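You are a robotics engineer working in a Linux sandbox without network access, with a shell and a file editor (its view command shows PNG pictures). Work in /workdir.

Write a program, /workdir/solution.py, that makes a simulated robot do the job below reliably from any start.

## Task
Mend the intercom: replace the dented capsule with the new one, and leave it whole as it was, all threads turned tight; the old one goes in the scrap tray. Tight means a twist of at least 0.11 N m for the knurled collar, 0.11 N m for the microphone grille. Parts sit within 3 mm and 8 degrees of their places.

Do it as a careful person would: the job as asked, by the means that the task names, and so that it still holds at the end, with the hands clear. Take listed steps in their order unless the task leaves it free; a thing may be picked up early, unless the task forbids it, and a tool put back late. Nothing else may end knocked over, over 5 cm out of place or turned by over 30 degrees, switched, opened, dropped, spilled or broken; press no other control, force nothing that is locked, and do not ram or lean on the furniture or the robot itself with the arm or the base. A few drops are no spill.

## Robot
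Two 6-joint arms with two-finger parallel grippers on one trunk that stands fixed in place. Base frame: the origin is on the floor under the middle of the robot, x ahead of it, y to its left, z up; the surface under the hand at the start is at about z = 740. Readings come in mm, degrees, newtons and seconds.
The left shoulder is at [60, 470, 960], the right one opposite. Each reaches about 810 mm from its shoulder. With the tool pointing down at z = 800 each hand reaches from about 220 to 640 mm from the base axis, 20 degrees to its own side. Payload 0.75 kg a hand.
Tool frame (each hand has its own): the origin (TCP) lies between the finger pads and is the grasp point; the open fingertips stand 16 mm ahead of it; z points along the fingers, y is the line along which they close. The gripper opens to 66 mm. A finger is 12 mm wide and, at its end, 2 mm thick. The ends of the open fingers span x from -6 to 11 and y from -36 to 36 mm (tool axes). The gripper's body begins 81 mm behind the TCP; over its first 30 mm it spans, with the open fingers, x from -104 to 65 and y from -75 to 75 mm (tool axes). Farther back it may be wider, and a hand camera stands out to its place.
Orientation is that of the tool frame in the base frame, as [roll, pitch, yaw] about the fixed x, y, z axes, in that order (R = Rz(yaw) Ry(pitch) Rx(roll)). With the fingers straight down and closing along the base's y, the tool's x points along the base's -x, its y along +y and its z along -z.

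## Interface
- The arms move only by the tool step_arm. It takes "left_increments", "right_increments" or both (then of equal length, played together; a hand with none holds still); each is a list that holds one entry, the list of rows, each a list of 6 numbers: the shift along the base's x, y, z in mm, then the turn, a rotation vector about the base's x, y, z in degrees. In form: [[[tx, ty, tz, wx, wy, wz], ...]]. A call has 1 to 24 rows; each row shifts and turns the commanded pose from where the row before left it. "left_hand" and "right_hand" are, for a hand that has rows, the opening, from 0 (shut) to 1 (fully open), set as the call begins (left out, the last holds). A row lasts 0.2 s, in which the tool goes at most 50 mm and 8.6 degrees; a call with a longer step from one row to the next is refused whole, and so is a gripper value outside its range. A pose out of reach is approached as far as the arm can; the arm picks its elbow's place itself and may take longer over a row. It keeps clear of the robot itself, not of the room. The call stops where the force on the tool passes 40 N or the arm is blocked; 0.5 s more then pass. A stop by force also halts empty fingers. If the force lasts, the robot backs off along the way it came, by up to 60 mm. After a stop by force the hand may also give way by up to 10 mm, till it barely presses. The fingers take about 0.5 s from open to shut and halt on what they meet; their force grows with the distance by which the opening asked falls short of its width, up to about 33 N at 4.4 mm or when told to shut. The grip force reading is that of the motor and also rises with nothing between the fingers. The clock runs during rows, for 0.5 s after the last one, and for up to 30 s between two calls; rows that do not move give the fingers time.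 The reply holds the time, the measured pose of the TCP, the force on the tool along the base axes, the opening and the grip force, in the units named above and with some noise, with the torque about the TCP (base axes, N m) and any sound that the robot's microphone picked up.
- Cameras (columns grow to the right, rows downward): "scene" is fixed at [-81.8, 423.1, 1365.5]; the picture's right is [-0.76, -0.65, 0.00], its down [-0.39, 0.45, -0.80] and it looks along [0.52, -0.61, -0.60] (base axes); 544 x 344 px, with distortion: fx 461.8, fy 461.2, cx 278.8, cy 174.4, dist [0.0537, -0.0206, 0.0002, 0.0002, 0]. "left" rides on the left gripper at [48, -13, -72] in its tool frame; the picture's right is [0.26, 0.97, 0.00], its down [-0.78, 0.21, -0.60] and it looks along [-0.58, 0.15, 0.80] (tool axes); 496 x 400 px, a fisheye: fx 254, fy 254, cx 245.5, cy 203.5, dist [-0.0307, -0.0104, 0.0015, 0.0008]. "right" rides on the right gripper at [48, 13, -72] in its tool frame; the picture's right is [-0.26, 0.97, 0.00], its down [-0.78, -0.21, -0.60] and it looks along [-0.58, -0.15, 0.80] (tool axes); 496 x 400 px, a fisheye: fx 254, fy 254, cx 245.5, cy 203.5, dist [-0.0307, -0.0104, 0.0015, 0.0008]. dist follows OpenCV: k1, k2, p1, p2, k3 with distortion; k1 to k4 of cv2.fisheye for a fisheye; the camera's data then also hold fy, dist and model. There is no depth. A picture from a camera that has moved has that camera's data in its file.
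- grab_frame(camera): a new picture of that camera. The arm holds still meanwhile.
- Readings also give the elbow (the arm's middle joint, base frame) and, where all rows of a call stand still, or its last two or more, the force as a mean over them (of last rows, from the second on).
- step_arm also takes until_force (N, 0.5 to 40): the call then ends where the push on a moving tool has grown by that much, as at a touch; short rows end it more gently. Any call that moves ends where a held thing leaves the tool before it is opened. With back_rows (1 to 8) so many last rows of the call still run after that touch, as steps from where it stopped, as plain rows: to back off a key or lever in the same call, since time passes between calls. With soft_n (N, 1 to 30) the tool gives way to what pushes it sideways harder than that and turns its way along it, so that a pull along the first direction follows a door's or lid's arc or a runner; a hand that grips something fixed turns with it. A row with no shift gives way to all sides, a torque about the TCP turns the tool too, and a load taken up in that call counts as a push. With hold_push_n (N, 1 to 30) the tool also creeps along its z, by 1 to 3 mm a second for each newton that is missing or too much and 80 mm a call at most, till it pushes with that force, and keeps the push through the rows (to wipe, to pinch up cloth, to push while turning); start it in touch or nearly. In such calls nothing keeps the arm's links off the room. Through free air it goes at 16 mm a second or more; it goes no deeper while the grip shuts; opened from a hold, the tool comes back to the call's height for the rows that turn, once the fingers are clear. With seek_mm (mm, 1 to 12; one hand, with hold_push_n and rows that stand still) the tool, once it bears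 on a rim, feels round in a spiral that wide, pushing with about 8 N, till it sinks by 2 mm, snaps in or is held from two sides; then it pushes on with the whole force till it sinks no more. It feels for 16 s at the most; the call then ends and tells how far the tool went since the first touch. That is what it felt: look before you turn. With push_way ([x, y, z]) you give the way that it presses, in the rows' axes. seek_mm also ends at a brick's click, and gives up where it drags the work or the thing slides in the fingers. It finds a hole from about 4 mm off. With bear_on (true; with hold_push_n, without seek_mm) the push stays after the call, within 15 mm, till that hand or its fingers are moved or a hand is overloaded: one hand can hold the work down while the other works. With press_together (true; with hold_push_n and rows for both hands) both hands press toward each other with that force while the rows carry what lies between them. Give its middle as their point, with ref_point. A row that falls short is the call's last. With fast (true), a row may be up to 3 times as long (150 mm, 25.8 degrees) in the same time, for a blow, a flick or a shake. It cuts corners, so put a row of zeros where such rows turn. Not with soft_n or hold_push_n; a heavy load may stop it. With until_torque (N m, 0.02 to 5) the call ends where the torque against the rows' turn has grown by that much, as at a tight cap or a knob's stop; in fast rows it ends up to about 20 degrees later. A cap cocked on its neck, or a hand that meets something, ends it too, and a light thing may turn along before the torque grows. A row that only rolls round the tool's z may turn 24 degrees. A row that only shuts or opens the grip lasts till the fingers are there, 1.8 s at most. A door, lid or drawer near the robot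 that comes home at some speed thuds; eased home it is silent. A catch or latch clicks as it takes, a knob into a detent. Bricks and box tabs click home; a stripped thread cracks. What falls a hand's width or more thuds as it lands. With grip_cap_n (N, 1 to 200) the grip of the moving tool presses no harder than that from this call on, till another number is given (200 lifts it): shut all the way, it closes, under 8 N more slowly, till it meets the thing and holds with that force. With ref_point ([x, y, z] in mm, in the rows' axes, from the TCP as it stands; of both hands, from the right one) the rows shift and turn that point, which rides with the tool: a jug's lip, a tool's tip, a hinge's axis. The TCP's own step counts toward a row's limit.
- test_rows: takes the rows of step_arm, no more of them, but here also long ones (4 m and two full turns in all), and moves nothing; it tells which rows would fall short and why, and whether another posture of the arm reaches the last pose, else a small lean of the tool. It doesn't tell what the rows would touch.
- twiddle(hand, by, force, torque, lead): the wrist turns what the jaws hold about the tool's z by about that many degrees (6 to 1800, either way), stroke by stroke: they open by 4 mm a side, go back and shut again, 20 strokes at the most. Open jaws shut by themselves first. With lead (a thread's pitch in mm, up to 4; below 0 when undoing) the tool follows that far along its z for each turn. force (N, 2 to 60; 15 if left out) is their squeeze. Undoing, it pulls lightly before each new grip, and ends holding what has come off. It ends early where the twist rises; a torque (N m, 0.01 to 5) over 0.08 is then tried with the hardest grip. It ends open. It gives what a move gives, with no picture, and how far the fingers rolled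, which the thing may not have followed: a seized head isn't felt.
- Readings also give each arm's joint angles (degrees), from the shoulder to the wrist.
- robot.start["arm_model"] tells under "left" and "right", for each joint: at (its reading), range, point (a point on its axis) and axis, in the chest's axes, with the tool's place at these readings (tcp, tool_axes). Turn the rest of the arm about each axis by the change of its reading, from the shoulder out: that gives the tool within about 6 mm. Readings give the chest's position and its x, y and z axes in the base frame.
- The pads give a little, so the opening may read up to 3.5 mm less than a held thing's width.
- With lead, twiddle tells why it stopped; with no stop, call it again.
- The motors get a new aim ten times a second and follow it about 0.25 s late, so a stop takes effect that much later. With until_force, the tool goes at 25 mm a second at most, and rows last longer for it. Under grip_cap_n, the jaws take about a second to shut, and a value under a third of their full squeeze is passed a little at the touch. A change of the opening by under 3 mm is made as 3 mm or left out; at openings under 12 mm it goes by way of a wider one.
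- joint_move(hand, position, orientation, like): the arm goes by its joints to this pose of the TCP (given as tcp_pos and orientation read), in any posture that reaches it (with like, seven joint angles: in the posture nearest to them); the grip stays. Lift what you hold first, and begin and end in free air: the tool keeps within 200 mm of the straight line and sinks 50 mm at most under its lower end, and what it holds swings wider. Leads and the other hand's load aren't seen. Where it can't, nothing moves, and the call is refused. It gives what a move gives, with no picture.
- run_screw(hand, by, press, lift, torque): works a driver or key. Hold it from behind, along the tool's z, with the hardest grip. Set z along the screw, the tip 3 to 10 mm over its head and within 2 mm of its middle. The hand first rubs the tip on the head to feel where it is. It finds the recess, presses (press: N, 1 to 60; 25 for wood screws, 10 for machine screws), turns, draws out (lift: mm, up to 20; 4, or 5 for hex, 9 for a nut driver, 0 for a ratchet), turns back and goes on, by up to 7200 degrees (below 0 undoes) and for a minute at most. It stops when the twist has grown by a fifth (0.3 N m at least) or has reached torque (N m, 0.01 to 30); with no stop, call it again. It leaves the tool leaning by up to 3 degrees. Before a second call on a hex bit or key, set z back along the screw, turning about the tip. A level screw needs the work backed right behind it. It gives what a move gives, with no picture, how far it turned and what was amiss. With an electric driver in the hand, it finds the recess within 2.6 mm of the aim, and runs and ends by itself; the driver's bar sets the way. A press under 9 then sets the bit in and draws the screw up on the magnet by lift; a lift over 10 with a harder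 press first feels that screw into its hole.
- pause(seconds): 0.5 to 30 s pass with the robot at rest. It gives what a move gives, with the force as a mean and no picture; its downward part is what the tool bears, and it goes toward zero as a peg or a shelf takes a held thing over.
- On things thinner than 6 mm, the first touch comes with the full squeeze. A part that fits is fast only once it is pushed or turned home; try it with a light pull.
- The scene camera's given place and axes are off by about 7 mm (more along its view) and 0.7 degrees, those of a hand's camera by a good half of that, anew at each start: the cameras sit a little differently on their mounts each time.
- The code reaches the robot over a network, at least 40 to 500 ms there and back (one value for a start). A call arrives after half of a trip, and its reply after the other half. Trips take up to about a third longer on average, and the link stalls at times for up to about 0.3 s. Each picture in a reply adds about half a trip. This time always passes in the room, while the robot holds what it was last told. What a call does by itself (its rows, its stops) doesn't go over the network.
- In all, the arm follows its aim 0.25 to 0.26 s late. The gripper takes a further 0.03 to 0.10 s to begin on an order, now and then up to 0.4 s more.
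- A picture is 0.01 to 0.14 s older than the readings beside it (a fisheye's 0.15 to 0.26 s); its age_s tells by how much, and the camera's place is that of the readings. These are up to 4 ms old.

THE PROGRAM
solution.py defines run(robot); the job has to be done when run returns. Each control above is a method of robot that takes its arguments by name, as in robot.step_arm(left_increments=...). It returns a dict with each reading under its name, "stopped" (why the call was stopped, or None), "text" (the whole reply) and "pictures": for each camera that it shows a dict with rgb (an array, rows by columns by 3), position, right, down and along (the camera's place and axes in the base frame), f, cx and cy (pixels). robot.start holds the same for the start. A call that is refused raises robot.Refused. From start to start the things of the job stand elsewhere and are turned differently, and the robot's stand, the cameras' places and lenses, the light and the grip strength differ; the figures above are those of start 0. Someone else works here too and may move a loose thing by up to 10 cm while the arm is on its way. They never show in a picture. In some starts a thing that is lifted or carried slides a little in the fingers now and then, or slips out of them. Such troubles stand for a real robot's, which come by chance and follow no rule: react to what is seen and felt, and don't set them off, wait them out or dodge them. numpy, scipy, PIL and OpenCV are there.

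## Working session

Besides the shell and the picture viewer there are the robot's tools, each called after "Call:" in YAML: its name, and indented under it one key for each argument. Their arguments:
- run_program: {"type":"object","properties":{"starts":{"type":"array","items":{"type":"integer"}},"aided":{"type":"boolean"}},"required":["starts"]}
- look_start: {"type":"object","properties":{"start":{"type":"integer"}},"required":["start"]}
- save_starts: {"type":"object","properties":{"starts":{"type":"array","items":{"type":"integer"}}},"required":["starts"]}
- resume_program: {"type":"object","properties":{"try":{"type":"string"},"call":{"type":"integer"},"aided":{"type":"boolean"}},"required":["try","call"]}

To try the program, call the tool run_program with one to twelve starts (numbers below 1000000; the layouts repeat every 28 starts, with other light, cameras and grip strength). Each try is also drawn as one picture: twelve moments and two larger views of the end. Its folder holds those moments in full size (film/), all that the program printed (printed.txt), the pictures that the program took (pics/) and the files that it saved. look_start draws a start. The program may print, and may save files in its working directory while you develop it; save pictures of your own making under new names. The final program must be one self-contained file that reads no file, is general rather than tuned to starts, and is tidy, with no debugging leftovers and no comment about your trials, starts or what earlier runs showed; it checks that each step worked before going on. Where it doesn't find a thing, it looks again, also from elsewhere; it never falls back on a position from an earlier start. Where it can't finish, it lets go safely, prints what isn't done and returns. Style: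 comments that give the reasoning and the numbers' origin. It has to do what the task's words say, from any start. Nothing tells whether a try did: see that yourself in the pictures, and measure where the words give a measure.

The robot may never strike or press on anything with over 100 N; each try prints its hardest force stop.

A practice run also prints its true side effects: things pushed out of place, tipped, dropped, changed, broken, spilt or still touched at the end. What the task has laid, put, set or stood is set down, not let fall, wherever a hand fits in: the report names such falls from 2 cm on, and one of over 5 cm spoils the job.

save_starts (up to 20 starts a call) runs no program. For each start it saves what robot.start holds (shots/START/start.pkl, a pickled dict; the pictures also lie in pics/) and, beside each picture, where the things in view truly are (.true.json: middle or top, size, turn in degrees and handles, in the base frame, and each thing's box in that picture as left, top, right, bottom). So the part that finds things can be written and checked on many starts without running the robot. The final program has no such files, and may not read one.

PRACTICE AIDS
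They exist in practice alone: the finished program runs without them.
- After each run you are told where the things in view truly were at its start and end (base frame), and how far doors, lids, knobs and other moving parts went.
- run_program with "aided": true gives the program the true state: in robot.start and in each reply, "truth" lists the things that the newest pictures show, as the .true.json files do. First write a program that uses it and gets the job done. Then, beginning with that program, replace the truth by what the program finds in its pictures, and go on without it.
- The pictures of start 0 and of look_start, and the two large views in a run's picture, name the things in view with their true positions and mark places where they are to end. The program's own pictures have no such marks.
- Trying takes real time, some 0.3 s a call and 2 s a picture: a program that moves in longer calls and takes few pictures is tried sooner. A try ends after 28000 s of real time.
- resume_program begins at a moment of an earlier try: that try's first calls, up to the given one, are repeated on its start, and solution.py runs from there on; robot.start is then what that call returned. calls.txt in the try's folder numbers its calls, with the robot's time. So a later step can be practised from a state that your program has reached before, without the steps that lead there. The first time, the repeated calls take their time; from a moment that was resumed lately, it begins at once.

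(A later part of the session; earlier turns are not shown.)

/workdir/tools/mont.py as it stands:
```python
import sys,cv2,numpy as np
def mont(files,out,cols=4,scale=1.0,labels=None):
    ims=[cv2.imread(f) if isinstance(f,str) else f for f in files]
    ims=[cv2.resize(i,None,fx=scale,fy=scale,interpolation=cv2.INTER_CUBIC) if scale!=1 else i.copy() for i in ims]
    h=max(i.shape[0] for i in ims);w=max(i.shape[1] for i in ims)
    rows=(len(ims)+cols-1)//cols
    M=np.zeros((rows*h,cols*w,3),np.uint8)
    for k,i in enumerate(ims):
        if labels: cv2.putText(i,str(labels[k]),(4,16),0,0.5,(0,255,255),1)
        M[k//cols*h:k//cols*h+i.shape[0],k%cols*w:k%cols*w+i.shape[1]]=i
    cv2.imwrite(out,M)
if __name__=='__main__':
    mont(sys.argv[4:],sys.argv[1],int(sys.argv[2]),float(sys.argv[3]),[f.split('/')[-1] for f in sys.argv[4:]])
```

```bash
cd /workdir; cat dev/p20_shape.py dev/p25_parts.py
```

```text
# ---------------------------------------------------------------- round things

class Shape:
    """A turned body. The profile (radius, height in mm) runs from the foot outward and up.

    marks are further circles that show as a line: creases and changes of colour.
    """

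    def __init__(self, profile, marks=(), plain=()):
        self.profile = np.array(profile, float)
        self.marks = np.array(marks, float).reshape(-1, 2)
        self.plain = set(plain)     # corners and faces whose outline is not used
        self.radius, self.height = self.profile.max(0)
        self.foot = self.profile[:, 1].min()
        # The section, drawn at 4 px a mm and pared a little, tells what lies inside the body.
        section = np.zeros((int(4 * (self.height - self.foot)) + 5, int(4 * self.radius) + 5), np.uint8)
        cv2.fillPoly(section, [np.round(4 * (self.profile - [0, self.foot]) + [0, 2]).astype(np.int32)], 1)
        self.section = cv2.erode(section, np.ones((3, 3), np.uint8)) > 0

    def holds(self, points):
        h, w = self.section.shape
        u = np.round(4 * np.hypot(points[..., 0], points[..., 1])).astype(int)
        v = np.round(4 * (points[..., 2] - self.foot) + 2).astype(int)
        return self.section[np.clip(v, 0, h - 1), np.minimum(u, w - 1)]

    def outline(self, eye, spacing):
        """Points and tangents of the lines seen from the eye (own axes), spacing px apart.

        Also gives each point's line: 2 i for corner i, 2 i + 1 for face i, below 0 for marks.
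        """
        off, bearing = np.hypot(eye[0], eye[1]) + 1e-9, np.arctan2(eye[1], eye[0])
        run = np.diff(self.profile, axis=0)
        out = unit(run[:, ::-1] * [1, -1])
        found = []

        def step(r, z):
            return spacing * max(np.hypot(off, eye[2] - z), r) / 254

        def circle(r, z):
            a = np.linspace(0, 2 * np.pi, max(int(2 * np.pi * r / step(r, z)), 12), endpoint=False)
            c, s = np.cos(a + bearing), np.sin(a + bearing)
            return np.cos(a), np.c_[r * c, r * s, np.full(len(a), z)], np.c_[-s, c, 0 * a]

        for i, (r, z) in enumerate(self.profile[:-1]):
            before = i - 1 if i or np.allclose(self.profile[0], self.profile[-1]) else None
            convex = before is not None and run[before, 0] * run[i, 1] - run[before, 1] * run[i, 0] > 0
            if r > 0 and convex and 2 * i not in self.plain:
                cos, points, tangents = circle(r, z)
                faces = [n[0] * (off * cos - r) + n[1] * (eye[2] - z) > 0 for n in (out[before], out[i])]
                rim = faces[0] != faces[1]
                found.append((points[rim], tangents[rim], 2 * i))
            cos = (r - out[i, 1] * (eye[2] - z) / out[i, 0]) / off if out[i, 0] > 0.05 else 2
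            if abs(cos) < 1 and 2 * i + 1 not in self.plain:
                count = int(norm(run[i]) * 0.6 / step(r, z)) + 1
                rz = self.profile[i] + run[i] * (np.arange(count)[:, None] + 0.5) / count
                for a in (bearing + np.arccos(cos), bearing - np.arccos(cos)):
                    lift = np.array([[np.cos(a), np.sin(a), 0], [0, 0, 1]])
                    found.append((rz @ lift, np.tile(unit(run[i]) @ lift, (count, 1)), 2 * i + 1))
        for i, (r, z) in enumerate(self.marks):
            found.append(circle(r, z)[1:] + (-1 - i,))
        return (np.concatenate([f[0] for f in found]), np.concatenate([f[1] for f in found]),
                np.concatenate([np.full(len(f[0]), f[2]) for f in found]))


class Body:
    """Shapes stacked on one axis, as (shape, height), with the place of the foot and the axis."""

    def __init__(self, stack, foot, axis=UP):
        self.stack = [(stack, 0.)] if isinstance(stack, Shape) else list(stack)
        self.foot, self.axis = np.array(foot, float), unit(axis)

    def at(self, height):
        return self.foot + self.axis * height

    def moved(self, R, t):
        return Body(self.stack, R @ self.foot + t, R @ self.axis)

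    def axes(self):
        return np.array(across(self.axis) + (self.axis,))

    def hides(self, points, eye):
        """Which of the points have this body between them and the eye."""
        axes = self.axes()
        points, eye = (points - self.foot) @ axes.T, (eye - self.foot) @ axes.T
        reach = np.r_[np.arange(0.8, 12, 0.8), np.arange(12, 150, 2.5)]
        way = points[:, None] + unit(eye - points)[:, None] * reach[None, :, None]
        return np.any([shape.holds(way - UP * z).any(1) for shape, z in self.stack], 0)

    def outline(self, view, others=(), spacing=2.5):
        """The visible lines: points, pixels, normals in the picture, and (shape, line) numbers."""
        axes = self.axes()
        eye = axes @ (view.t - self.foot)
        found = [shape.outline(eye - UP * z, spacing) for shape, z in self.stack]
        points = np.concatenate([f[0] + UP * z for f, (_, z) in zip(found, self.stack)]) @ axes + self.foot
        tangents = np.concatenate([f[1] for f in found]) @ axes
        lines = np.concatenate([np.c_[np.full(len(f[2]), i), f[2]] for i, f in enumerate(found)])
        pixels = view.project(points)
        seen = view.shows(pixels)
        for body in (self,) + tuple(others):
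            seen[seen] = ~body.hides(points[seen], view.t)
        points, pixels = points[seen], pixels[seen]
        normals = unit(view.project(points + 0.1 * tangents[seen]) - pixels)[:, ::-1] * [1, -1]
        return points, pixels, normals, lines[seen]


def fit(views, body, shift=10., tilt=3., reaches=(5, 3, 2, 1.5), others=()):
    """Moves the body till its outline lies on the edges in the pictures.

    shift (mm; one number or one for each axis) and tilt (degrees; one number, or one for turns about
    each axis) tell how far it may be from where it is given. The answer carries `support`, the share
    of its outline that met an edge, and `seen`, how many points that outline has.
    """
    views = views if isinstance(views, (list, tuple)) else [views]
    middle = 0.5 * max(shape.height + z for shape, z in body.stack)
    prior = 1 / np.r_[shift * np.ones(3), tilt * np.ones(3)] ** 2
    total, now = np.zeros(6), body
    for reach in reaches:
        centre, rows, gaps, weights = now.at(middle), [], [], []
        for view in views:
            points, pixels, normals, _ = now.outline(view, others)
            if len(points) < 8:
                continue
            gap, contrast = view.edges(pixels, normals, reach)
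            moves = list(np.eye(3)) + [np.cross(a, points - centre) * np.pi / 180 for a in np.eye(3)]
            rows.append(np.stack([((view.project(points + 0.05 * m) - pixels) * normals).sum(1) / 0.05
                                  for m in moves], 1))
            gaps.append(gap)
            weights.append(np.clip((contrast - 0.025) / 0.15, 0, 1))
        if not rows:
            now = Body(body.stack, body.foot, body.axis)
            now.support, now.seen = 0., 0
            return now
        A, gap, weight = np.concatenate(rows), np.concatenate(gaps), np.concatenate(weights)
        change = np.zeros(6)
        for scale in np.geomspace(0.6 * reach, 0.25 * reach, 6):
            # Neighbouring points share their errors, so each counts as good to about 1 px only.
            w = weight / (1 + ((gap - A @ change) / scale) ** 2) ** 2
            change = np.linalg.solve(A.T @ (A * w[:, None]) + np.diag(prior), A.T @ (w * gap) - prior * total)
        total += change
        axis = turn(change[3:]) @ now.axis
        now = Body(body.stack, centre + change[:3] - axis * middle, axis)
    now.support = float(np.mean((np.abs(gap - A @ change) < 0.7) & (weight > 0.1)))
    now.seen = len(gap)
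    return now


def slide(view, body, moves, others=(), keep=3):
    """Tries the body's outline at each (shift, turn about its foot); gives the best few, apart."""
    points, _, normals, _ = body.outline(view, others, 4)
    if len(points) < 8:
        return [body]
    shifted = points + moves[:, None, :3] + np.cross(np.radians(moves[:, None, 3:]), points - body.foot)
    pixels = view.project(shifted)
    score = view.response(pixels, normals).mean(1)
    best = []
    for _ in range(keep):
        i = score.argmax()
        best.append(Body(body.stack, body.foot + moves[i, :3], turn(moves[i, 3:]) @ body.axis))
        score[np.linalg.norm(pixels[:, ::8] - pixels[i, ::8], axis=2).mean(1) < 3] = -1
    return best


def lattice(*spans):
    """All sums of multiples of some moves; each span is (move of 6 numbers, steps to either side)."""
    counts = np.stack(np.meshgrid(*[np.arange(-n, n + 1) for _, n in spans]), -1).reshape(-1, len(spans))
    return counts @ np.array([move for move, _ in spans], float)


def search(view, body, radius, shift=10., tilt=3., others=(), depth=0.):
    """Like fit, for a body that may be up to radius mm away across the line of sight."""
    sight = body.at(0.5 * max(shape.height + z for shape, z in body.stack)) - view.t
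    pace = 1.3 * norm(sight) / view.f[0]
    spans = [(np.r_[pace * a, 0, 0, 0], int(np.ceil(radius / pace))) for a in across(unit(sight))]
    if depth:
        spans.append((np.r_[0.03 * sight, 0, 0, 0], int(np.ceil(depth / (0.03 * norm(sight))))))
    tries = [fit(view, b, shift, tilt, (3, 2, 1.5), others) for b in slide(view, body, lattice(*spans), others)]
    return max(tries, key=lambda b: b.support)


# ---------------------------------------------------------------- the parts

# Profiles measured in hand-camera pictures from many sides (radius, height in mm).
STAND = Shape([(0, 0), (55.7, 0.6), (56, 9.1), (24.7, 15.7), (18.8, 21.7), (24.6, 54.3), (24.6, 62), (0, 62)],
              [(23.9, 19.6), (56, 9.1), (24.9, 62)], plain=range(7, 13))
GRILLE = Shape([(0, 0), (25.1, 0), (25.1, 47.3), (22.5, 54.5), (0, 57)], [(22.3, 54.7)], plain=(2, 7))
```

```bash
cd /workdir; cat dev/p30_arm.py dev/xlib.py
```

```text
# ---------------------------------------------------------------- the arms

JOINTS = [0, 1, 3, 4, 5, 6]     # the third of the seven readings is no joint
ROLL = 165.                     # the last joint's range, less a margin of 10 degrees
OPEN = 66.                      # mm between the open pads


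class Trouble(Exception):
    """A step did not work; the text tells what is amiss."""


class Arm:
    """One arm. Poses are (position, axes) as read, with the axes corrected by `lean`.

    Each joint trails its aim by a sag, plus or minus a slack that depends on the way it last
    went. Both are measured here and added to the aim, so that short moves run straight.
    """

    def __init__(self, robot, hand):
        self.robot, self.hand, self.model = robot, hand, robot.start['arm_model'][hand]
        self.mount, self.lean = Mount(hand), np.eye(3)
        self.slack = np.array([0.1, 0.6, 0.35, 0.1, 0.2, 0.15])     # degrees, till measure_slack has run
        self.sag, self.way = np.zeros(6), np.zeros(6)
        self.read(robot.start)
        self.aim = None

    def read(self, reply):
        self.reply = reply
        value = {key[len(self.hand) + 1:]: reply[key] for key in reply if key.startswith(self.hand + '_')}
        self.p = np.array(value['tcp_pos'], float)
        self.R_read = Rotation.from_euler('xyz', value['orientation'], degrees=True).as_matrix()
        self.q = self.joints_for(self.p, self.R_read, np.array(value['joint angles'], float)[JOINTS])
        self.width = float(value['gripper_width'])
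        self.force = np.array(value.get('mean force', value['ft_force']), float)
        self.torque = np.array(value['torque'], float)

    @property
    def R(self):
        return self.lean @ self.R_read

    def chain(self, q):
        """The tool's position and axes at these joint angles, and the joints' points and axes."""
        R, t = np.eye(3), np.array(self.robot.start['chest position'], float)
        points, axes = [], []
        for j, reading in zip(JOINTS, q):
            point, axis = np.array(self.model['point'][j]), unit(self.model['axis'][j])
            points.append(R @ point + t)
            axes.append(R @ axis)
            step = turn(axis * (reading - self.model['at'][j]))
            R, t = R @ step, t + R @ (point - step @ point)
        tool = Rotation.from_matrix(np.transpose(self.model['tool_axes'])).as_matrix()
        return R @ self.model['tcp'] + t, R @ tool, np.array(points), np.array(axes)

    def joints_for(self, p, R, q):
        """The joint angles nearest to q that give this pose as read (Newton's method)."""
        for _ in range(25):
            at, axes_now, points, axes = self.chain(q)
            miss = np.r_[p - at, turn_of(R @ axes_now.T)]
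            if np.abs(miss).max() < 1e-3:
                break
            jacobian = np.c_[np.radians(np.cross(axes, at - points)), axes].T
            step = np.linalg.solve(jacobian.T @ jacobian + 1e-4 * np.eye(6), jacobian.T @ miss)
            q = q + step * min(1, 25 / np.abs(step).max())
        return q

    def sync(self):
        """A joint move sets the commanded pose outright, so that it is known from then on."""
        p, R = np.round(self.p, 1), self.R_read
        orientation = Rotation.from_matrix(R).as_euler('xyz', degrees=True)
        self.read(self.robot.joint_move(hand=self.hand, position=p.tolist(), orientation=orientation.tolist(),
                                        like=np.insert(self.q, 2, 0).tolist()))
        self.aim = p, R

    def send(self, aims, **options):
        """Leads the commanded pose through these poses, a row for each; tells if it was stopped."""
        rows, (p, R) = [], self.aim
        for next_p, next_R in aims:
            row = np.r_[next_p - p, turn_of(next_R @ R.T)]
            limit = 23 if norm(row[:3]) < 0.5 and norm(np.cross(row[3:], R[:, 2])) < 0.05 else 8.4
            parts = int(max(norm(row[:3]) / 48, norm(row[3:]) / limit)) + 1
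            rows += [row / parts] * parts
            p, R = next_p, next_R
        for first in range(0, len(rows), 24):
            some = rows[first:first + 24]
            self.read(self.robot.step_arm(**{self.hand + '_increments': [np.array(some).tolist()]}, **options))
            for row in some:
                self.aim = self.aim[0] + row[:3], turn(row[3:]) @ self.aim[1]
            if self.reply['stopped']:
                return True
        return False

    def path(self, p, R, pace, spin=8., ease=True):
        """Joint angles along the straight way to a pose, at most pace mm and spin degrees a row.

        The last joint turns on its own, the way round that keeps it in its range.
        """
        goal = self.lean.T @ R
        shift, tip = p - self.p, turn_of(swing(self.R_read[:, 2], goal[:, 2]))

        def along(shares):
            path = [self.q]
            for s in shares:
                path.append(self.joints_for(self.p + s * shift, turn(s * tip) @ self.R_read, path[-1]))

        end = along([0.25, 0.5, 0.75, 1])[-1, 5] + turn_of(self.R_read.T @ turn(-tip) @ goal)[2]
        end = np.clip((end + 180) % 360 - 180, -ROLL - 5, ROLL + 5)
        count = max(norm(shift) / pace, (norm(tip) + abs(end - self.q[5])) / spin, 0.1)
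        count = int(np.ceil(count * (1.3 if ease else 1)))
        shares = np.arange(1, count + 1) / count
        if ease:
            # Slowing down at the end lets the joints catch up, so that the miss shows the sag.
            shares = shares + 0.9 * shares ** 2 * (1 - shares)
        path = along(shares)
        path[1:, 5] = self.q[5] + shares * (end - self.q[5])
        return path

    def follow(self, path, learn=1., relax=True, **options):
        """Runs the joints along a path; a row of its own first takes up the slack.

        learn is the share of the miss that is put down to sag. relax ends with the aim in the
        middle of the slack, since a joint that is left at its edge creeps on.
        """
        aims, turned = [], path[0]
        for q in path[1:]:
            # A joint that sticks cannot make a step much under 0.1 degrees.
            back = (np.abs(q - turned) > 0.06) & (np.sign(q - turned) != self.way)
            self.way = np.where(back, np.sign(q - turned), self.way)
            if back.any() and not aims:
                aims.append(turned + self.sag + self.slack * self.way)
            turned = np.where(np.sign(q - turned) == self.way, q, turned)
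            aims.append(turned + self.sag + self.slack * self.way)
        driven = self.way != 0
        if relax:
            aims += [aims[-1], turned + self.sag]
            self.way = np.zeros(6)
        stopped = self.send([self.chain(q)[:2] for q in aims], **options)
        if not stopped:
            self.sag = self.sag + learn * driven * (turned - self.q)
        return stopped

    def go(self, p, R=None, pace=35., spin=7.5, **options):
        return self.follow(self.path(np.asarray(p, float), self.R if R is None else R, pace, spin), **options)

    def settle(self, p, R, pace=5., within=0.6):
        """Goes to a pose in free air. The joints stick and slip by about 0.5 mm, so it may take tries."""
        for attempt in range(10):
            self.go(p, R, pace, learn=0.5)
            miss = self.p - p
            if max(norm(miss[:2]), 0.5 * abs(miss[2]), angle(self.R[:, 2], R[:, 2])) < within * (1 + 0.08 * attempt):
                break
        return attempt

    def measure_slack(self):
        """Swings all joints by 2.5 degrees to and fro, well beyond their slack."""
        start, misses = self.q, []
        signs = np.array([1, -1, -1, 1, 1, 1])
        for way in (signs, -signs) * 3:
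            goal = start + 1.25 * way
            self.follow(np.linspace(self.q, goal, 7), learn=0.)
            misses.append(goal - self.q)
        to, fro = np.mean(misses[0::2], 0), np.mean(misses[1::2], 0)
        self.slack = np.clip(self.slack + signs * (to - fro) / 2, 0.02, 2)
        self.sag = self.sag + (to + fro) / 2

    def touch(self, shift, force=4., pace=1.):
        """Moves by the shift or till it meets something, and tells if it did."""
        path = self.path(self.p + shift, self.R, pace, ease=False)
        # The first step stands alone, as the change of the joints' friction would pass for a touch.
        self.follow(path[:2], learn=0., relax=False)
        first = self.aim[0]
        if not self.follow(path[1:], learn=0., relax=False, until_force=force):
            return False
        # The stop leaves the aim on its line, as far as the tool got.
        self.aim = first + unit(shift) * ((self.p - first) @ unit(shift)), self.aim[1]
        return True

    def roll(self, degrees, rise=0., pace=20., **options):
        """Turns the last joint alone, about the commanded z, while the aim rises by so many mm."""
        p, R = self.aim
        count = int(np.ceil(abs(degrees) / pace)) or 1
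        stopped = self.send([(p + UP * rise * s, R @ turn(UP * degrees * s))
                             for s in np.arange(1, count + 1) / count], **options)
        return stopped

    def grip(self, width, force=200.):
        """Opens to this width, or shuts (0) with at most this force."""
        self.send([self.aim], **{self.hand + '_hand': min(width / OPEN, 1.)}, grip_cap_n=force)

    def look(self):
        """A picture from the hand, placed by the reading that comes with it."""
        picture = self.robot.grab_frame(camera=self.hand)['pictures'][self.hand]
        given = View(picture)
        R = given.R @ self.mount.nominal.T
        p = given.t - R @ (MOUNT_AT * [1, self.mount.side, 1])
        view = self.mount.view(picture, self.width, self.lean @ R, p)
        view.tool = self.lean @ R, p
        return view


import pickle
np.set_printoptions(precision=2,suppress=True,linewidth=200)
class Spy:
    def __init__(s,r): s.r=r; s.start=r.start; s.Refused=r.Refused; s.truth=r.start.get('truth'); s.n=0
    def __getattr__(s,k):
        f=getattr(s.r,k)
        def g(**a):
            o=f(**a); s.n+=1
            if k=='grab_frame': s.truth=o.get('truth',s.truth)
            else:
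                ex=[l for l in o.get('text','').split('\n') if not l.startswith(('left_','right_','chest','time','stops so far')) and 'joints allow' not in l]
                if ex: print('   >>',s.n,k,' | '.join(ex))
            return o
        return g
def tr(robot,*names):
    for t in robot.truth or []:
        if 'centre' in t and t['name'] not in('intercom leaflet','scrap tray','t-shirt','capsule board') and (not names or any(n in t['name'] for n in names)): print('      T',t['name'],t['centre'],t.get('size'),'yaw',t.get('yaw'),'tilt',t.get('tilt'),t.get('foot_top_z'))
def snap(a,tag):
    v=a.look(); v.slopes=None; v.truth=a.robot.truth; v.width=a.width
    d=dict(v.__dict__); d['rgb']=d['rgb'].astype('uint8'); del d['smooth']; pickle.dump(d,open(tag+'.view','wb')); return v
def keep(a,L,**k):
    pickle.dump(dict(arms=[{n:getattr(x,n) for n in('lean','slack','sag','way','aim','model')}|dict(mR=x.mount.R,mt=x.mount.t) for x in(a,L)],**k),open(f'state{a.robot.n}.pkl','wb')); print('state kept at',a.robot.n)
def back(robot,f):
    d=pickle.load(open(f,'rb')); robot.start['arm_model']={'right':d['arms'][0]['model'],'left':d['arms'][1]['model']}; out=[]
    robot.n=int(f.split('state')[-1][:-4])
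    for h,s in zip(('right','left'),d['arms']):
        x=Arm(robot,h); x.mount.R=s.pop('mR'); x.mount.t=s.pop('mt'); x.__dict__.update(s); out.append(x)
    return out[0],out[1],d
def st(a,tag): print(tag,'p',a.p,'tilt',turn_of(swing(-UP,a.R[:,2]))[:2],'j6',round(a.q[5],1),'w',a.width,'F',a.force,'T',a.torque,'t',a.reply['time'])
def upright(a): return swing(a.R[:,2],-UP)@a.R
def orbit(a,c,tag,dist=70,angs=(0,25,45,60),rolls=(0,)):
    az=np.degrees(np.arctan2(c[1]+470,c[0]-60)); k=0
    for rl in rolls:
        for ang in (angs if k==0 else angs[::-1]):
            R=turn([0,0,az-35])@turn([0,-ang,0])@DOWN@turn([0,0,rl])
            a.go(c-dist*R[:,2]-5*R[:,0],R); a.send([a.aim]*2); snap(a,f'{tag}{k}'); k+=1
    a.go(c+UP*max(dist,70),turn([0,0,az])@DOWN)
```

```bash
cd /workdir; for f in x3 x4 x5 x6 x7; do echo "# $f"; cat dev/$f.py; done; cat tools/lib.py tools/prof.py tools/t3.py tools/t6.py tools/mk.py
```

```text
# x3
def run(robot):
    robot=Spy(robot)
    L=Arm(robot,'left'); a=Arm(robot,'right')
    for x in (L,a): print('mount',x.mount.calibrate([(robot.start['pictures'][x.hand],66.)]))
    L.sync(); L.go([250,330,1050],DOWN)
    a.sync()
    m=np.array([t for t in robot.start['truth'] if t['name']=='intercom microphone'][0]['centre'],float); m[2]=740
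    a.go(m+UP*200,DOWN); a.measure_slack(); print(a.slack,a.sag)
    mic=Body([(STAND,0),(GRILLE,62)],m)
    for h,rad in ((200,25),(160,8),(150,3)):
        print('tries',a.settle(mic.at(h),upright(a))); v=snap(a,f'a{h}')
        mic=search(v,mic,rad,depth=rad/2); mic=fit(v,mic); print(mic.foot,mic.axis*57.3,mic.support)
        E=swing(mic.axis,UP); a.lean=E@a.lean; mic=Body(mic.stack,v.tool[1]+E@(mic.foot-v.tool[1]))
    a.roll(160-a.q[5]); R=upright(a)
    print('tries',a.settle(mic.at(98),R)); st(a,'at'); keep(a,L,foot=mic.foot)
    for k in range(4):
        v=snap(a,f'b{k}'); b=fit(v,Body(STAND,mic.foot),others=[Body(GRILLE,mic.at(62))]); g=fit(v,Body(GRILLE,mic.at(62)))
        print('base',b.foot,b.axis*57.3,b.support,'grille',g.foot,g.axis*57.3,g.support); tr(robot,'mic')
        a.grip(0); st(a,'shut')
        for i in range(8 if k in(0,2) else 1):
            a.roll(-40 if k in(0,2) else -320,rise=.11 if k in(0,2) else .9); st(a,' roll')
        a.grip(60); a.roll(160-a.q[5]); st(a,'back')
    v=snap(a,'b4'); tr(robot); keep(a,L,foot=mic.foot)
# x4
def lag(a): return a.joints_for(*a.aim,a.q)-a.q
def run(robot):
    robot=Spy(robot); a,L,d=back(robot,'/workdir/runs/016_start0/state64.pkl'); foot=d['foot']
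    a.grip(0); st(a,'shut'); snap(a,'g0')
    a.go(a.p+UP*8,pace=2,relax=False,learn=0); st(a,'up'); snap(a,'g1'); tr(robot,'mic')
    a.go(a.p+UP*55,pace=6); st(a,'up'); snap(a,'g2'); tr(robot,'mic','filter')
    a.go([300,-190,905],DOWN); a.go([300,-190,790],DOWN); print('sag',a.sag); snap(a,'g3'); tr(robot,'grille')
    print(a.touch(-UP*25)); st(a,'down'); snap(a,'g4'); tr(robot,'grille')
    a.grip(66); st(a,'open'); a.go(a.p+UP*110,learn=1); print('sag',a.sag); snap(a,'g5'); tr(robot,'grille')
    orbit(a,foot+UP*90,'f',75,rolls=(0,150))
    R=upright(a); a.settle(foot+UP*135,R); snap(a,'f8')
    a.settle(foot+UP*108,R); snap(a,'f9'); keep(a,L,foot=foot)
    for w in (38,35,32):
        a.grip(w); st(a,f'w{w}'); print(a.reply['right_finger_force'])
    a.grip(0,3); st(a,'cap3'); snap(a,'f10'); tr(robot,'filter')
    a.go(a.p+UP*6,pace=2,relax=False,learn=0); st(a,'up'); snap(a,'f11'); tr(robot,'filter','intercom')
    a.go(a.p+UP*30,pace=4); st(a,'up'); snap(a,'f12'); tr(robot,'filter','intercom')
    a.go([240,-110,885],DOWN); a.go([240,-110,775],DOWN); print('sag',a.sag); snap(a,'f13'); tr(robot,'filter')
    print(a.touch(-UP*20,3)); st(a,'down'); snap(a,'f14'); tr(robot,'filter')
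    a.grip(66); a.go(a.p+UP*120,learn=1); print('sag',a.sag)
    orbit(a,foot+UP*82,'c',70,rolls=(0,150)); tr(robot); keep(a,L,foot=foot)
# x5
FOOT=Shape(STAND.profile,STAND.marks[:2],plain=range(7,13))
def run(robot):
    robot=Spy(robot); a,L,d=back(robot,'/workdir/runs/018_start0/state161.pkl'); foot=d['foot']
    a.sync(); a.sag=np.array([0,-1,-.5,0,0,0.]); a.go(foot+UP*135,upright(a)); a.roll(160-a.q[5]); R=upright(a)
    a.settle(foot+UP*125,R); v=snap(a,'h0'); b=fit(v,Body(FOOT,foot),tilt=.01); print(b.foot,b.support); foot=b.foot
    a.settle(foot+UP*88,R); st(a,'at'); keep(a,L,foot=foot)
    for k in range(6):
        v=snap(a,f'i{k}'); b=fit(v,Body(FOOT,foot),tilt=.01); print(b.foot,b.support); tr(robot,'inter','collar','dent')
        a.grip(0); st(a,'shut')
        a.roll(-320,rise=.7 if k<3 else 0); st(a,' roll')
        a.grip(45); a.roll(160-a.q[5]); st(a,'back')
    snap(a,'i6'); tr(robot,'inter','collar','dent'); keep(a,L,foot=foot)
    a.grip(0); st(a,'shut'); snap(a,'j0')
    a.go(a.p+UP*6,pace=2,relax=False,learn=0); st(a,'up'); snap(a,'j1'); tr(robot,'inter','collar','dent','ring')
    a.go(a.p+UP*40,pace=4); st(a,'up'); snap(a,'j2'); tr(robot,'inter','collar','dent','ring')
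    a.go([365,-150,880],DOWN); a.go([365,-150,772],DOWN); print('sag',a.sag); snap(a,'j3'); tr(robot,'collar')
    print(a.touch(-UP*20,3)); st(a,'down'); snap(a,'j4'); tr(robot,'collar')
    a.grip(60); a.go(a.p+UP*120,learn=1); print('sag',a.sag)
    orbit(a,foot+UP*80,'k',60,angs=(0,20,35,50,62)); tr(robot); keep(a,L,foot=foot)
# x6
FOOT=Shape(STAND.profile,STAND.marks[:2],plain=range(7,13))
def run(robot):
    robot=Spy(robot); a,L,d=back(robot,'/workdir/runs/019_start0/state230.pkl'); foot=d['foot']
    R=upright(a); X=R[:,0]
    a.settle(foot+UP*125-3.5*X,R); v=snap(a,'h0'); b=fit(v,Body(FOOT,foot),tilt=.01); print(b.foot,b.support); foot=b.foot
    a.grip(40); a.settle(foot+UP*95.5-3.5*X,R); st(a,'at'); keep(a,L,foot=foot); snap(a,'h1')
    a.grip(0,3); st(a,'shut'); print(a.reply['right_finger_force']); snap(a,'j0'); tr(robot,'inter','dent','ring')
    a.go(a.p+UP*5,pace=2,relax=False,learn=0); st(a,'up'); snap(a,'j1'); tr(robot,'inter','dent','ring')
    a.go(a.p+UP*35,pace=4); st(a,'up'); snap(a,'j2'); tr(robot,'inter','dent','ring')
    a.go([430,-130,880],DOWN); a.go([430,-130,770],DOWN); print('sag',a.sag); snap(a,'j3'); tr(robot,'ring')
    print(a.touch(-UP*20,3)); st(a,'down'); snap(a,'j4'); tr(robot,'ring')
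    a.grip(50); a.go(a.p+UP*30,learn=1); snap(a,'j5'); a.go(a.p+UP*90,learn=1); print('sag',a.sag)
    orbit(a,foot+UP*80,'k',60,angs=(0,20,35,50,62)); tr(robot)
    R=upright(a); X=R[:,0]
    a.settle(foot+UP*125-2*X,R); v=snap(a,'h2'); b=fit(v,Body(FOOT,foot),tilt=.01); print(b.foot,b.support); foot=b.foot
    a.grip(40); a.settle(foot+UP*100-2*X,R); st(a,'at'); keep(a,L,foot=foot); snap(a,'h3')
    a.grip(0,15); st(a,'shut'); snap(a,'l0')
    a.go(a.p+UP*5,pace=2,relax=False,learn=0); st(a,'up'); snap(a,'l1'); tr(robot,'inter','dent')
    a.go(a.p+UP*25,pace=4); st(a,'up'); snap(a,'l2'); tr(robot,'inter','dent')
    a.go([440,-60,870],DOWN); a.go([440,-60,782],DOWN); print('sag',a.sag); snap(a,'l3'); tr(robot,'dent')
    print(a.touch(-UP*20,3)); st(a,'down'); snap(a,'l4'); tr(robot,'dent')
    a.grip(50); a.go(a.p+UP*30,learn=1); snap(a,'l5'); a.go(a.p+UP*90,learn=1); tr(robot,'dent')
    orbit(a,foot+UP*72,'m',50,angs=(0,20,35,50,62)); 
    orbit(a,np.array([436,-287,762.]),'n',70,angs=(0,20,35,48)); tr(robot); keep(a,L,foot=foot)
# x7
def lag(a): return a.joints_for(*a.aim,a.q)-a.q
def run(robot):
    robot=Spy(robot); a,L,d=back(robot,'/workdir/runs/020_start0/state281.pkl'); foot=d['foot']
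    a.settle(foot+UP*98,upright(a))
    a.grip(0); st(a,'shut'); snap(a,'l0'); tr(robot,'inter','dent'); print('lag',lag(a))
    a.send([a.aim]*8,hold_push_n=12); st(a,'push'); print('lag',lag(a))
    for k in range(8):
        a.roll(-10,pace=3,hold_push_n=12); st(a,f'roll{k}'); snap(a,'l1'); tr(robot,'inter','dent'); print('lag',lag(a))
        if 'pop' in a.reply['text']: break
    a.aim=a.p.copy(),a.aim[1]
    a.go(a.p+UP*5,pace=2,relax=False,learn=0); st(a,'up'); snap(a,'l1'); tr(robot,'inter','dent')
    a.go(a.p+UP*25,pace=4); st(a,'up'); snap(a,'l2'); tr(robot,'inter','dent'); print('sag',a.sag)
    if [t for t in robot.truth if 'inter' in t['name'] and 'micro' in t['name']][0]['centre'][2]>780: return
    a.go([440,-50,870],DOWN); a.go([440,-50,782],DOWN); print('sag',a.sag); snap(a,'l3'); tr(robot,'dent')
    print(a.touch(-UP*20,4)); st(a,'down'); snap(a,'l4'); tr(robot,'dent')
    a.grip(50); a.go(a.p+UP*30,learn=1); snap(a,'l5'); a.go(a.p+UP*90,learn=1); tr(robot,'dent')
    orbit(a,foot+UP*72,'m',50,angs=(0,20,35,50,62)); 
    orbit(a,np.array([436,-287,762.]),'n',70,angs=(0,20,35,48)); tr(robot); keep(a,L,foot=foot)
import sys,pickle,glob,json,os; sys.path.insert(0,'/workdir/tools')
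from mont import mont
import numpy as np
def source(upto='p99'):
    s=''.join(open(f).read() for f in sorted(glob.glob('/workdir/dev/p[0-9][0-9]_*.py')) if os.path.basename(f)<upto+'z')
    if '@@FINGERS@@' in s: s=s.replace('@@FINGERS@@',str(np.round(pickle.load(open('/workdir/tools/fing.pkl','rb'))[0],2).tolist()))
    return s
exec(compile(source(),'solution','exec'))
np.set_printoptions(precision=2,suppress=True,linewidth=160)
def rpy(o): return Rotation.from_euler('xyz',o,degrees=True).as_matrix()
def ld(f): return pickle.load(open(f if f.endswith('.pkl') else f+'.pkl','rb'))
def mount_of(start,h):
    m=Mount(h); d=ld(f'/workdir/shots/{start}/start'); m.q=m.calibrate([(d['pictures'][h],66.)]); return m
def view_of(f,m,h='right'):
    d=ld(f); return m.view(d['pictures'][h],d[h+'_gripper_width'],rpy(d[h+'_orientation']),np.array(d[h+'_tcp_pos'])),d
def overlay(view,bodies,s=3,half=70,centre=None,gamma=.7,others=(),dots=True):
    bodies=bodies if isinstance(bodies,(list,tuple)) else [bodies]
    im=(255*(view.rgb[:,:,::-1]/255.)**gamma).astype('uint8'); im[view.hidden]=im[view.hidden]*.6+np.array([60,0,0])
    U=[b.outline(view,[o for o in list(bodies)+list(others) if o is not b],4)[1] for b in bodies]
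    A=np.concatenate(U) if U else np.zeros((0,2))
    c=np.round(centre if centre is not None else (A.min(0)+A.max(0))/2 if len(A) else (248,200)).astype(int)
    im=cv2.copyMakeBorder(im,300,300,300,300,0)[c[1]-half+300:c[1]+half+300,c[0]-half+300:c[0]+half+300]
    im=cv2.resize(im,None,fx=s,fy=s,interpolation=cv2.INTER_CUBIC)
    if dots:
      for u,col in zip(U,[(0,255,0),(255,0,255),(255,255,0)]*3):
        for p in u: cv2.circle(im,tuple(np.round(((p-c+half+.5)*s-.5)*8).astype(int)),5,col,-1,cv2.LINE_AA,3)
    return im
def lv(f):
    d=pickle.load(open(f if f.endswith('.view') else f+'.view','rb')); v=View.__new__(View); v.__dict__.update(d)
    v.rgb=v.rgb.astype(np.float32); v.smooth=cv2.GaussianBlur(v.rgb,(0,0),0.6); return v
class FakeRobot:
    def __init__(s,n): s.start=ld(f'/workdir/shots/{n}/start')
from lib import *
def refine(specs, shots, rounds=(4,3,2,1.5,1.5), show=True):
    """specs: name -> dict(p=[(r,z)], m=[(r,z)], fix=set of ('p',i,0/1), plain=()); shots: list of (view, [(name,z)], foot, axis)"""
    keys=[(n,k,i,c) for n,s in specs.items() for k in 'pm' for i in range(len(s.get(k,[]))) for c in (0,1)]
    ix={k:i for i,k in enumerate(keys)}; N=len(keys)
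    val=np.array([specs[n][k][i][c] for n,k,i,c in keys],float); v0=val.copy()
    pw=np.array([1e6 if ((k,i,c) in specs[n].get('fix',()) or specs[n].get('fix')=='all' or (c==0 and specs[n][k][i][0]==0)) else 1/2.**2 for n,k,i,c in keys])
    def shapes():
        return {n:Shape([[val[ix[n,'p',i,c]] for c in(0,1)] for i in range(len(s['p']))],[[val[ix[n,'m',i,c]] for c in(0,1)] for i in range(len(s.get('m',[])))],s.get('plain',())) for n,s in specs.items()}
    poses=[(np.array(f,float),np.array(a,float)) for _,_,f,a in shots]
    for it,reach in enumerate(rounds):
        S=shapes(); H=np.diag(pw); g=pw*(v0-val); bodies=[]; st={}
        for j,(v,stack,_,_) in enumerate(shots):
            b=fit(v,Body([(S[n],z) for n,z in stack],*poses[j]),reaches=(9,6,4,3) if it==0 else (reach,reach)); poses[j]=(b.foot,b.axis); bodies.append(b)
            P,U,Nn,ln=b.outline(v); gap,con=v.edges(U,Nn,reach); w=np.clip((con-.025)/.15,0,1)/(1+(gap/(.4*reach))**2)**2
            d=lambda m:((v.project(P+.05*m)-U)*Nn).sum(1)/.05
            A=np.stack([d(m) for m in list(np.eye(3))+[np.cross(a,P-b.foot)*np.pi/180 for a in across(b.axis)]],1)
            hh=(P-b.foot)@b.axis; dr=d(unit(P-b.foot-hh[:,None]*b.axis)); dz=d(b.axis); B=np.zeros((len(P),N))
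            for q,(si,l) in enumerate(ln):
                n,z=stack[si]; st.setdefault((n,l),[]).append((gap[q],con[q]))
                if l<0: terms=[('m',-1-l,1)]
                elif l%2==0: terms=[('p',l//2,1)]
                else: terms=[('p',l//2,.5),('p',l//2+1,.5)]
                for k,i,f in terms: B[q,ix[n,k,i,0]]+=f*dr[q]; B[q,ix[n,k,i,1]]+=f*dz[q]
            AA=np.linalg.inv(A.T@(A*w[:,None])+1e-2*np.eye(5)); BA=B.T@(A*w[:,None])
            H+=B.T@(B*w[:,None])-BA@AA@BA.T; g+=B.T@(w*gap)-BA@AA@(A.T@(w*gap))
        if it<len(rounds)-1: val+=np.linalg.solve(H,g)
    sd=np.sqrt(np.diag(np.linalg.inv(H)))
    for n,s in S.items():
        if specs[n].get('fix')=='all': continue
        print(n,[tuple(x) for x in np.round(s.profile,1).tolist()],[tuple(x) for x in np.round(s.marks,1).tolist()])
    print({f'{n}{l}':(len(a),round(float(np.median(np.abs(np.array(a)[:,0]))),2),round(float(np.median(np.array(a)[:,1])),2)) for (n,l),a in sorted(st.items())})
    print('support',np.round([b.support for b in bodies],2))
    return S,bodies
from prof import *
specs={'base':dict(p=[(0,0),(56,0),(56,7),(24,15),(18,21),(24,52),(24,62),(0,62)],m=[(24,15),(56,7),(24,62)],fix={('p',2,0),('m',1,0),('m',2,1),('p',0,1),('p',7,1),('p',6,1),('p',6,0)},plain={12,11}),
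'gr':dict(p=[(0,0),(24,0),(24,46),(21.5,55),(0,57)],m=[(21.5,55)],fix={('p',1,1),('p',0,1),('p',4,1)},plain={2})}
S={n:Shape(s['p'],s['m'],s.get('plain',())) for n,s in specs.items()}
shots=[];tags=[]
for s,c,ax in((2,(323,-152),(0,0)),(4,(388,-210),(0,.06))):
    m=mount_of(s,'right')
    for f in [f'o{k:02d}' for k in range(32)]:
        v,d=view_of(f'runs/011_start{s}/'+f,m)
        b=search(v,Body([(S['base'],0),(S['gr'],62)],[c[0],c[1]-80*ax[1],742],[*ax,1]),18,depth=10)
        b=fit(v,b,reaches=(5,4,3,2))
        if b.support<.5: print('bad',s,f,b.support); continue
        shots.append((v,[('base',0),('gr',62)],b.foot,b.axis)); tags.append((s,f))
S,B=refine(specs,shots,(3,3,3,2,2,2,1.5,1.5,1.5))
for t,b in list(zip(tags,B))[::3]: print(t,b.at(100),b.axis[:2]*57.3)
mont([overlay(shots[i][0],B[i],3,90) for i in (1,4,13)],'pics/m1.png',3)
from lib import *
import sys
def crops(run,tags,c,half=60,s=4,cols=4,bodies=(),gamma=.6):
    ims=[]
    for t in tags:
        v=lv(f'/workdir/runs/{run}/{t}'); ims.append(overlay(v,list(bodies),s,half,centre=v.project(np.array(c,float)),gamma=gamma))
    if os.path.exists('/workdir/pics/m1.png'): os.remove('/workdir/pics/m1.png')
    mont(ims,'/workdir/pics/m1.png',cols,labels=tags)
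if __name__=='__main__':
    crops(sys.argv[1],sys.argv[2].split(','),eval(sys.argv[3]),*[int(x) for x in sys.argv[4:]])
import sys,glob
s=''.join(open(f).read() for f in sorted(glob.glob('/workdir/dev/p[0-9][0-9]_*.py')))
for f in sys.argv[1:]: s+='\n'+open('/workdir/dev/'+f+'.py').read()
compile(s,'s','exec'); open('/workdir/solution.py','w').write(s)
```

```bash
cd /workdir; cut -c1-260 runs/021_start0/printed.txt | head -60; echo; cut -c1-260 runs/022_start0/printed.txt | head -60
```

```text
shut p [348.5 -50.7 838. ] tilt [-0.09 -0.14] j6 0.9 w 18.4 F [-0.16 -1.04 -0.74] T [0.14 0.02 0.01] t 464.6
      T intercom microphone [346.0, -49.0, 778.0] [112.0, 112.0, 76.0] yaw -61.0 tilt 0 [740.0, 816.0]
      T dented capsule [346.0, -49.0, 825.0] [26.0, 26.0, 31.0] yaw -61.0 tilt 0 [809.0, 840.0]
roll-10 p [348.1 -50.7 838. ] tilt [-0.05  0.07] j6 -8.2 w 18.5 F [-2.6 -3.2 -0.5] T [ 0.1  -0.08 -0.04] t 465.7
      T intercom microphone [346.0, -49.0, 778.0] [112.0, 112.0, 76.0] yaw -58.0 tilt 0 [740.0, 816.0]
      T dented capsule [346.0, -49.0, 825.0] [26.0, 26.0, 31.0] yaw -54.0 tilt 0 [809.0, 840.0]
roll-10 p [347.8 -50.1 838.2] tilt [0.03 0.06] j6 -18.7 w 18.5 F [-0.3  0.3  0.8] T [ 0.06 -0.11 -0.01] t 466.8
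      T intercom microphone [346.0, -49.0, 778.0] [112.0, 112.0, 76.0] yaw -58.0 tilt 0 [740.0, 816.0]
      T dented capsule [346.0, -49.0, 825.0] [26.0, 26.0, 31.0] yaw -48.0 tilt 0 [809.0, 840.0]
roll-20 p [347.1 -49.4 838.2] tilt [0.07 0.13] j6 -38.1 w 18.2 F [0.6 3.  1.9] T [-0.3   0.09 -0.13] t 467.8
      T intercom microphone [346.0, -49.0, 778.0] [112.0, 112.0, 76.0] yaw -58.0 tilt 0 [740.0, 816.0]
      T dented capsule [346.0, -49.0, 825.0] [26.0, 26.0, 31.0] yaw -41.0 tilt 0 [809.0, 840.0]
   >> 290 step_arm heard: pop
roll-40 p [346.6 -50.6 838.4] tilt [-0.23  0.07] j6 -78.2 w 18.2 F [-0.1 -0.3 -1. ] T [-0.02  0.09 -0.04] t 469.0
      T intercom microphone [348.0, -50.0, 778.0] [112.0, 112.0, 76.0] yaw -46.0 tilt 0 [740.0, 816.0]
      T dented capsule [348.0, -50.0, 825.0] [26.0, 26.0, 31.0] yaw -6.0 tilt 0 [809.0, 840.0]
roll-80 p [348.1 -53.6 839.5] tilt [-0.55  0.2 ] j6 -158.7 w 18.2 F [ 0.7 -2.   6. ] T [-0.25  0.09 -0.03] t 470.6
      T intercom microphone [349.0, -50.0, 779.0] [112.0, 112.0, 76.0] yaw -46.0 tilt 1 [740.0, 817.0]
      T dented capsule [350.0, -49.0, 827.0] [26.0, 26.0, 31.0] yaw 75.0 tilt 5 [810.0, 844.0]
roll40 p [347.  -52.4 839.7] tilt [-0.4   0.27] j6 -119.2 w 18.2 F [-0.2 -0.8  2.5] T [-0.19  0.16 -0.02] t 471.8
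      T intercom microphone [348.0, -50.0, 778.0] [112.0, 112.0, 76.0] yaw -46.0 tilt 0 [740.0, 816.0]
      T dented capsule [349.0, -49.0, 827.0] [26.0, 26.0, 31.0] yaw 35.0 tilt 4 [810.0, 843.0]
roll80 p [348.9 -51.2 839.9] tilt [0.05 0.04] j6 -39.4 w 18.2 F [ 0.  -2.1 -0.4] T [-0.1   0.06  0.01] t 473.6
      T intercom microphone [348.0, -50.0, 778.0] [112.0, 112.0, 76.0] yaw -46.0 tilt 0 [740.0, 816.0]
      T dented capsule [348.0, -51.0, 827.0] [26.0, 26.0, 31.0] yaw -45.0 tilt 4 [810.0, 844.0]
   >> 306 step_arm right hand out of reach, approached as far as the arm can: row 2 (row 2: the arm is stretched; short by 6.0 mm and 1.0 degrees)
Traceback (most recent call last):
  File "solution.py", line 672, in run
    a.go([440,-150,930],DOWN); a.roll(-170)
                               ~~~~~~^^^^^^
  File "solution.py", line 606, in roll
    stopped = self.send([(p + UP * rise * s, R @ turn(UP * degrees * s))
  File "solution.py", line 509, in send
    self.read(self.robot.step_arm(**{self.hand + '_increments': [np.array(some).tolist()]}, **options))
              ~~~~~~~~~~~~~~~~~~~^^^^^^^^^^^^^^^^^^^^^^^^^^^^^^^^^^^^^^^^^^^^^^^^^^^^^^^^^^^^^^^^^^^^^
  File "solution.py", line 633, in g
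    o=f(**a); s.n+=1
Refused: row 1 steps farther than a row can; nothing moved

shut p [347.1 -52.3 836.8] tilt [-0.12  0.  ] j6 0.6 w 18.4 F [ 1.57  1.89 -0.16] T [-0.03 -0.02  0.01] t 470.6
      T intercom microphone [346.0, -49.0, 778.0] [112.0, 112.0, 76.0] yaw -61.0 tilt 0 [740.0, 816.0]
      T dented capsule [346.0, -49.0, 825.0] [26.0, 26.0, 31.0] yaw -61.0 tilt 0 [809.0, 840.0]
lag [ 0.09 -0.6   0.82  0.04 -1.82 -0.12]
push p [347.6 -52.3 836.7] tilt [ 0.29 -0.29] j6 0.7 w 18.4 F [-2.49 -4.24 12.45] T [-0.13  0.05 -0.01] t 473.0
lag [ 0.13 -0.32  0.3   0.04 -1.06 -0.16]
roll0 p [347.7 -52.1 836.7] tilt [ 0.48 -0.21] j6 -8.6 w 18.5 F [-5.2 -5.7 12.4] T [-0.18  0.27 -0.05] t 474.4
      T intercom microphone [346.0, -49.0, 778.0] [112.0, 112.0, 76.0] yaw -61.0 tilt 0 [740.0, 816.0]
      T dented capsule [346.0, -49.0, 825.0] [26.0, 26.0, 31.0] yaw -54.0 tilt 0 [809.0, 840.0]
lag [ 0.2  -0.29  0.23 -0.16 -0.92 -0.91]
roll1 p [347.3 -51.7 836.6] tilt [ 0.58 -0.22] j6 -18.4 w 18.5 F [-4.5 -6.6 13.5] T [-0.18  0.33 -0.07] t 476.0
      T intercom microphone [346.0, -49.0, 778.0] [112.0, 112.0, 76.0] yaw -61.0 tilt 0 [740.0, 816.0]
      T dented capsule [346.0, -49.0, 825.0] [26.0, 26.0, 31.0] yaw -47.0 tilt 0 [809.0, 840.0]
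lag [ 0.15 -0.26  0.16 -0.21 -0.79 -1.13]
roll2 p [347.3 -50.8 836.4] tilt [ 0.66 -0.36] j6 -28.4 w 18.5 F [-1.7 -2.5 15.9] T [-0.19  0.3  -0.09] t 477.6
      T intercom microphone [346.0, -49.0, 778.0] [112.0, 112.0, 76.0] yaw -61.0 tilt 0 [740.0, 816.0]
      T dented capsule [346.0, -49.0, 825.0] [26.0, 26.0, 31.0] yaw -41.0 tilt 0 [809.0, 840.0]
lag [ 0.07 -0.32  0.23 -0.13 -0.66 -1.04]
roll3 p [346.8 -50.4 836.2] tilt [ 0.69 -0.33] j6 -38.6 w 18.2 F [-5.6 -8.7 13.4] T [-0.1   0.1  -0.07] t 479.3
      T intercom microphone [346.0, -49.0, 778.0] [112.0, 112.0, 76.0] yaw -61.0 tilt 0 [740.0, 816.0]
      T dented capsule [346.0, -49.0, 825.0] [26.0, 26.0, 31.0] yaw -35.0 tilt 0 [809.0, 840.0]
lag [ 0.01 -0.34  0.22 -0.18 -0.62 -0.88]
roll4 p [346.7 -50.2 835.7] tilt [ 0.63 -0.29] j6 -48.5 w 18.2 F [-5.2 -7.2 14.8] T [-0.17  0.23 -0.09] t 480.9
      T intercom microphone [346.0, -49.0, 778.0] [112.0, 112.0, 76.0] yaw -61.0 tilt 0 [740.0, 816.0]
      T dented capsule [346.0, -49.0, 825.0] [26.0, 26.0, 31.0] yaw -31.0 tilt 0 [809.0, 840.0]
lag [-0.01 -0.45  0.32 -0.18 -0.67 -1.  ]
roll5 p [346.1 -49.9 835.5] tilt [ 0.62 -0.33] j6 -58.5 w 18.2 F [-7.1 -9.2 14.4] T [-0.01 -0.01 -0.09] t 482.5
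      T intercom microphone [346.0, -49.0, 778.0] [112.0, 112.0, 76.0] yaw -61.0 tilt 0 [740.0, 816.0]
      T dented capsule [346.0, -49.0, 825.0] [26.0, 26.0, 31.0] yaw -23.0 tilt 0 [809.0, 840.0]
lag [-0.1  -0.44  0.26 -0.14 -0.61 -1.01]
roll6 p [345.7 -49.9 835.4] tilt [ 0.59 -0.25] j6 -68.4 w 18.2 F [-4.7 -6.1 18.4] T [-0.24  0.22 -0.09] t 484.2
      T intercom microphone [346.0, -49.0, 778.0] [112.0, 112.0, 76.0] yaw -61.0 tilt 0 [740.0, 816.0]
      T dented capsule [346.0, -49.0, 825.0] [26.0, 26.0, 31.0] yaw -15.0 tilt 0 [809.0, 840.0]
lag [-0.12 -0.45  0.26 -0.18 -0.67 -1.01]
roll7 p [344.9 -50.2 835.5] tilt [ 0.4  -0.16] j6 -78.3 w 18.2 F [-4.1 -4.3 13.4] T [-0.03  0.04 -0.11] t 485.8
      T intercom microphone [346.0, -49.0, 778.0] [112.0, 112.0, 76.0] yaw -61.0 tilt 0 [740.0, 816.0]
      T dented capsule [346.0, -49.0, 825.0] [26.0, 26.0, 31.0] yaw -6.0 tilt 0 [809.0, 840.0]
lag [-0.19 -0.45  0.28 -0.15 -0.9  -1.19]
up p [345.  -49.9 835.9] tilt [0.26 0.13] j6 -78.6 w 18.2 F [-5.9 -7.6 -3. ] T [-0.02 -0.09 -0.01] t 487.6
      T intercom microphone [346.0, -49.0, 778.0] [112.0, 112.0, 76.0] yaw -61.0 tilt 0 [740.0, 816.0]
      T dented capsule [347.0, -49.0, 825.0] [26.0, 26.0, 31.0] yaw -5.0 tilt 0 [809.0, 840.0]
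up p [345.1 -52.6 843.1] tilt [-0.91  1.09] j6 -78.7 w 18.2 F [ -5.   -8.9 -10.7] T [ 0.24 -0.02 -0.04] t 490.6
      T intercom microphone [346.0, -53.0, 785.0] [112.0, 112.0, 76.0] yaw -62.0 tilt 2 [745.0, 825.0]
      T dented capsule [347.0, -52.0, 832.0] [26.0, 26.0, 31.0] yaw -5.0 tilt 2 [816.0, 848.0]
sag [ 0.05 -2.57  0.7   0.   -1.19  0.06]
```

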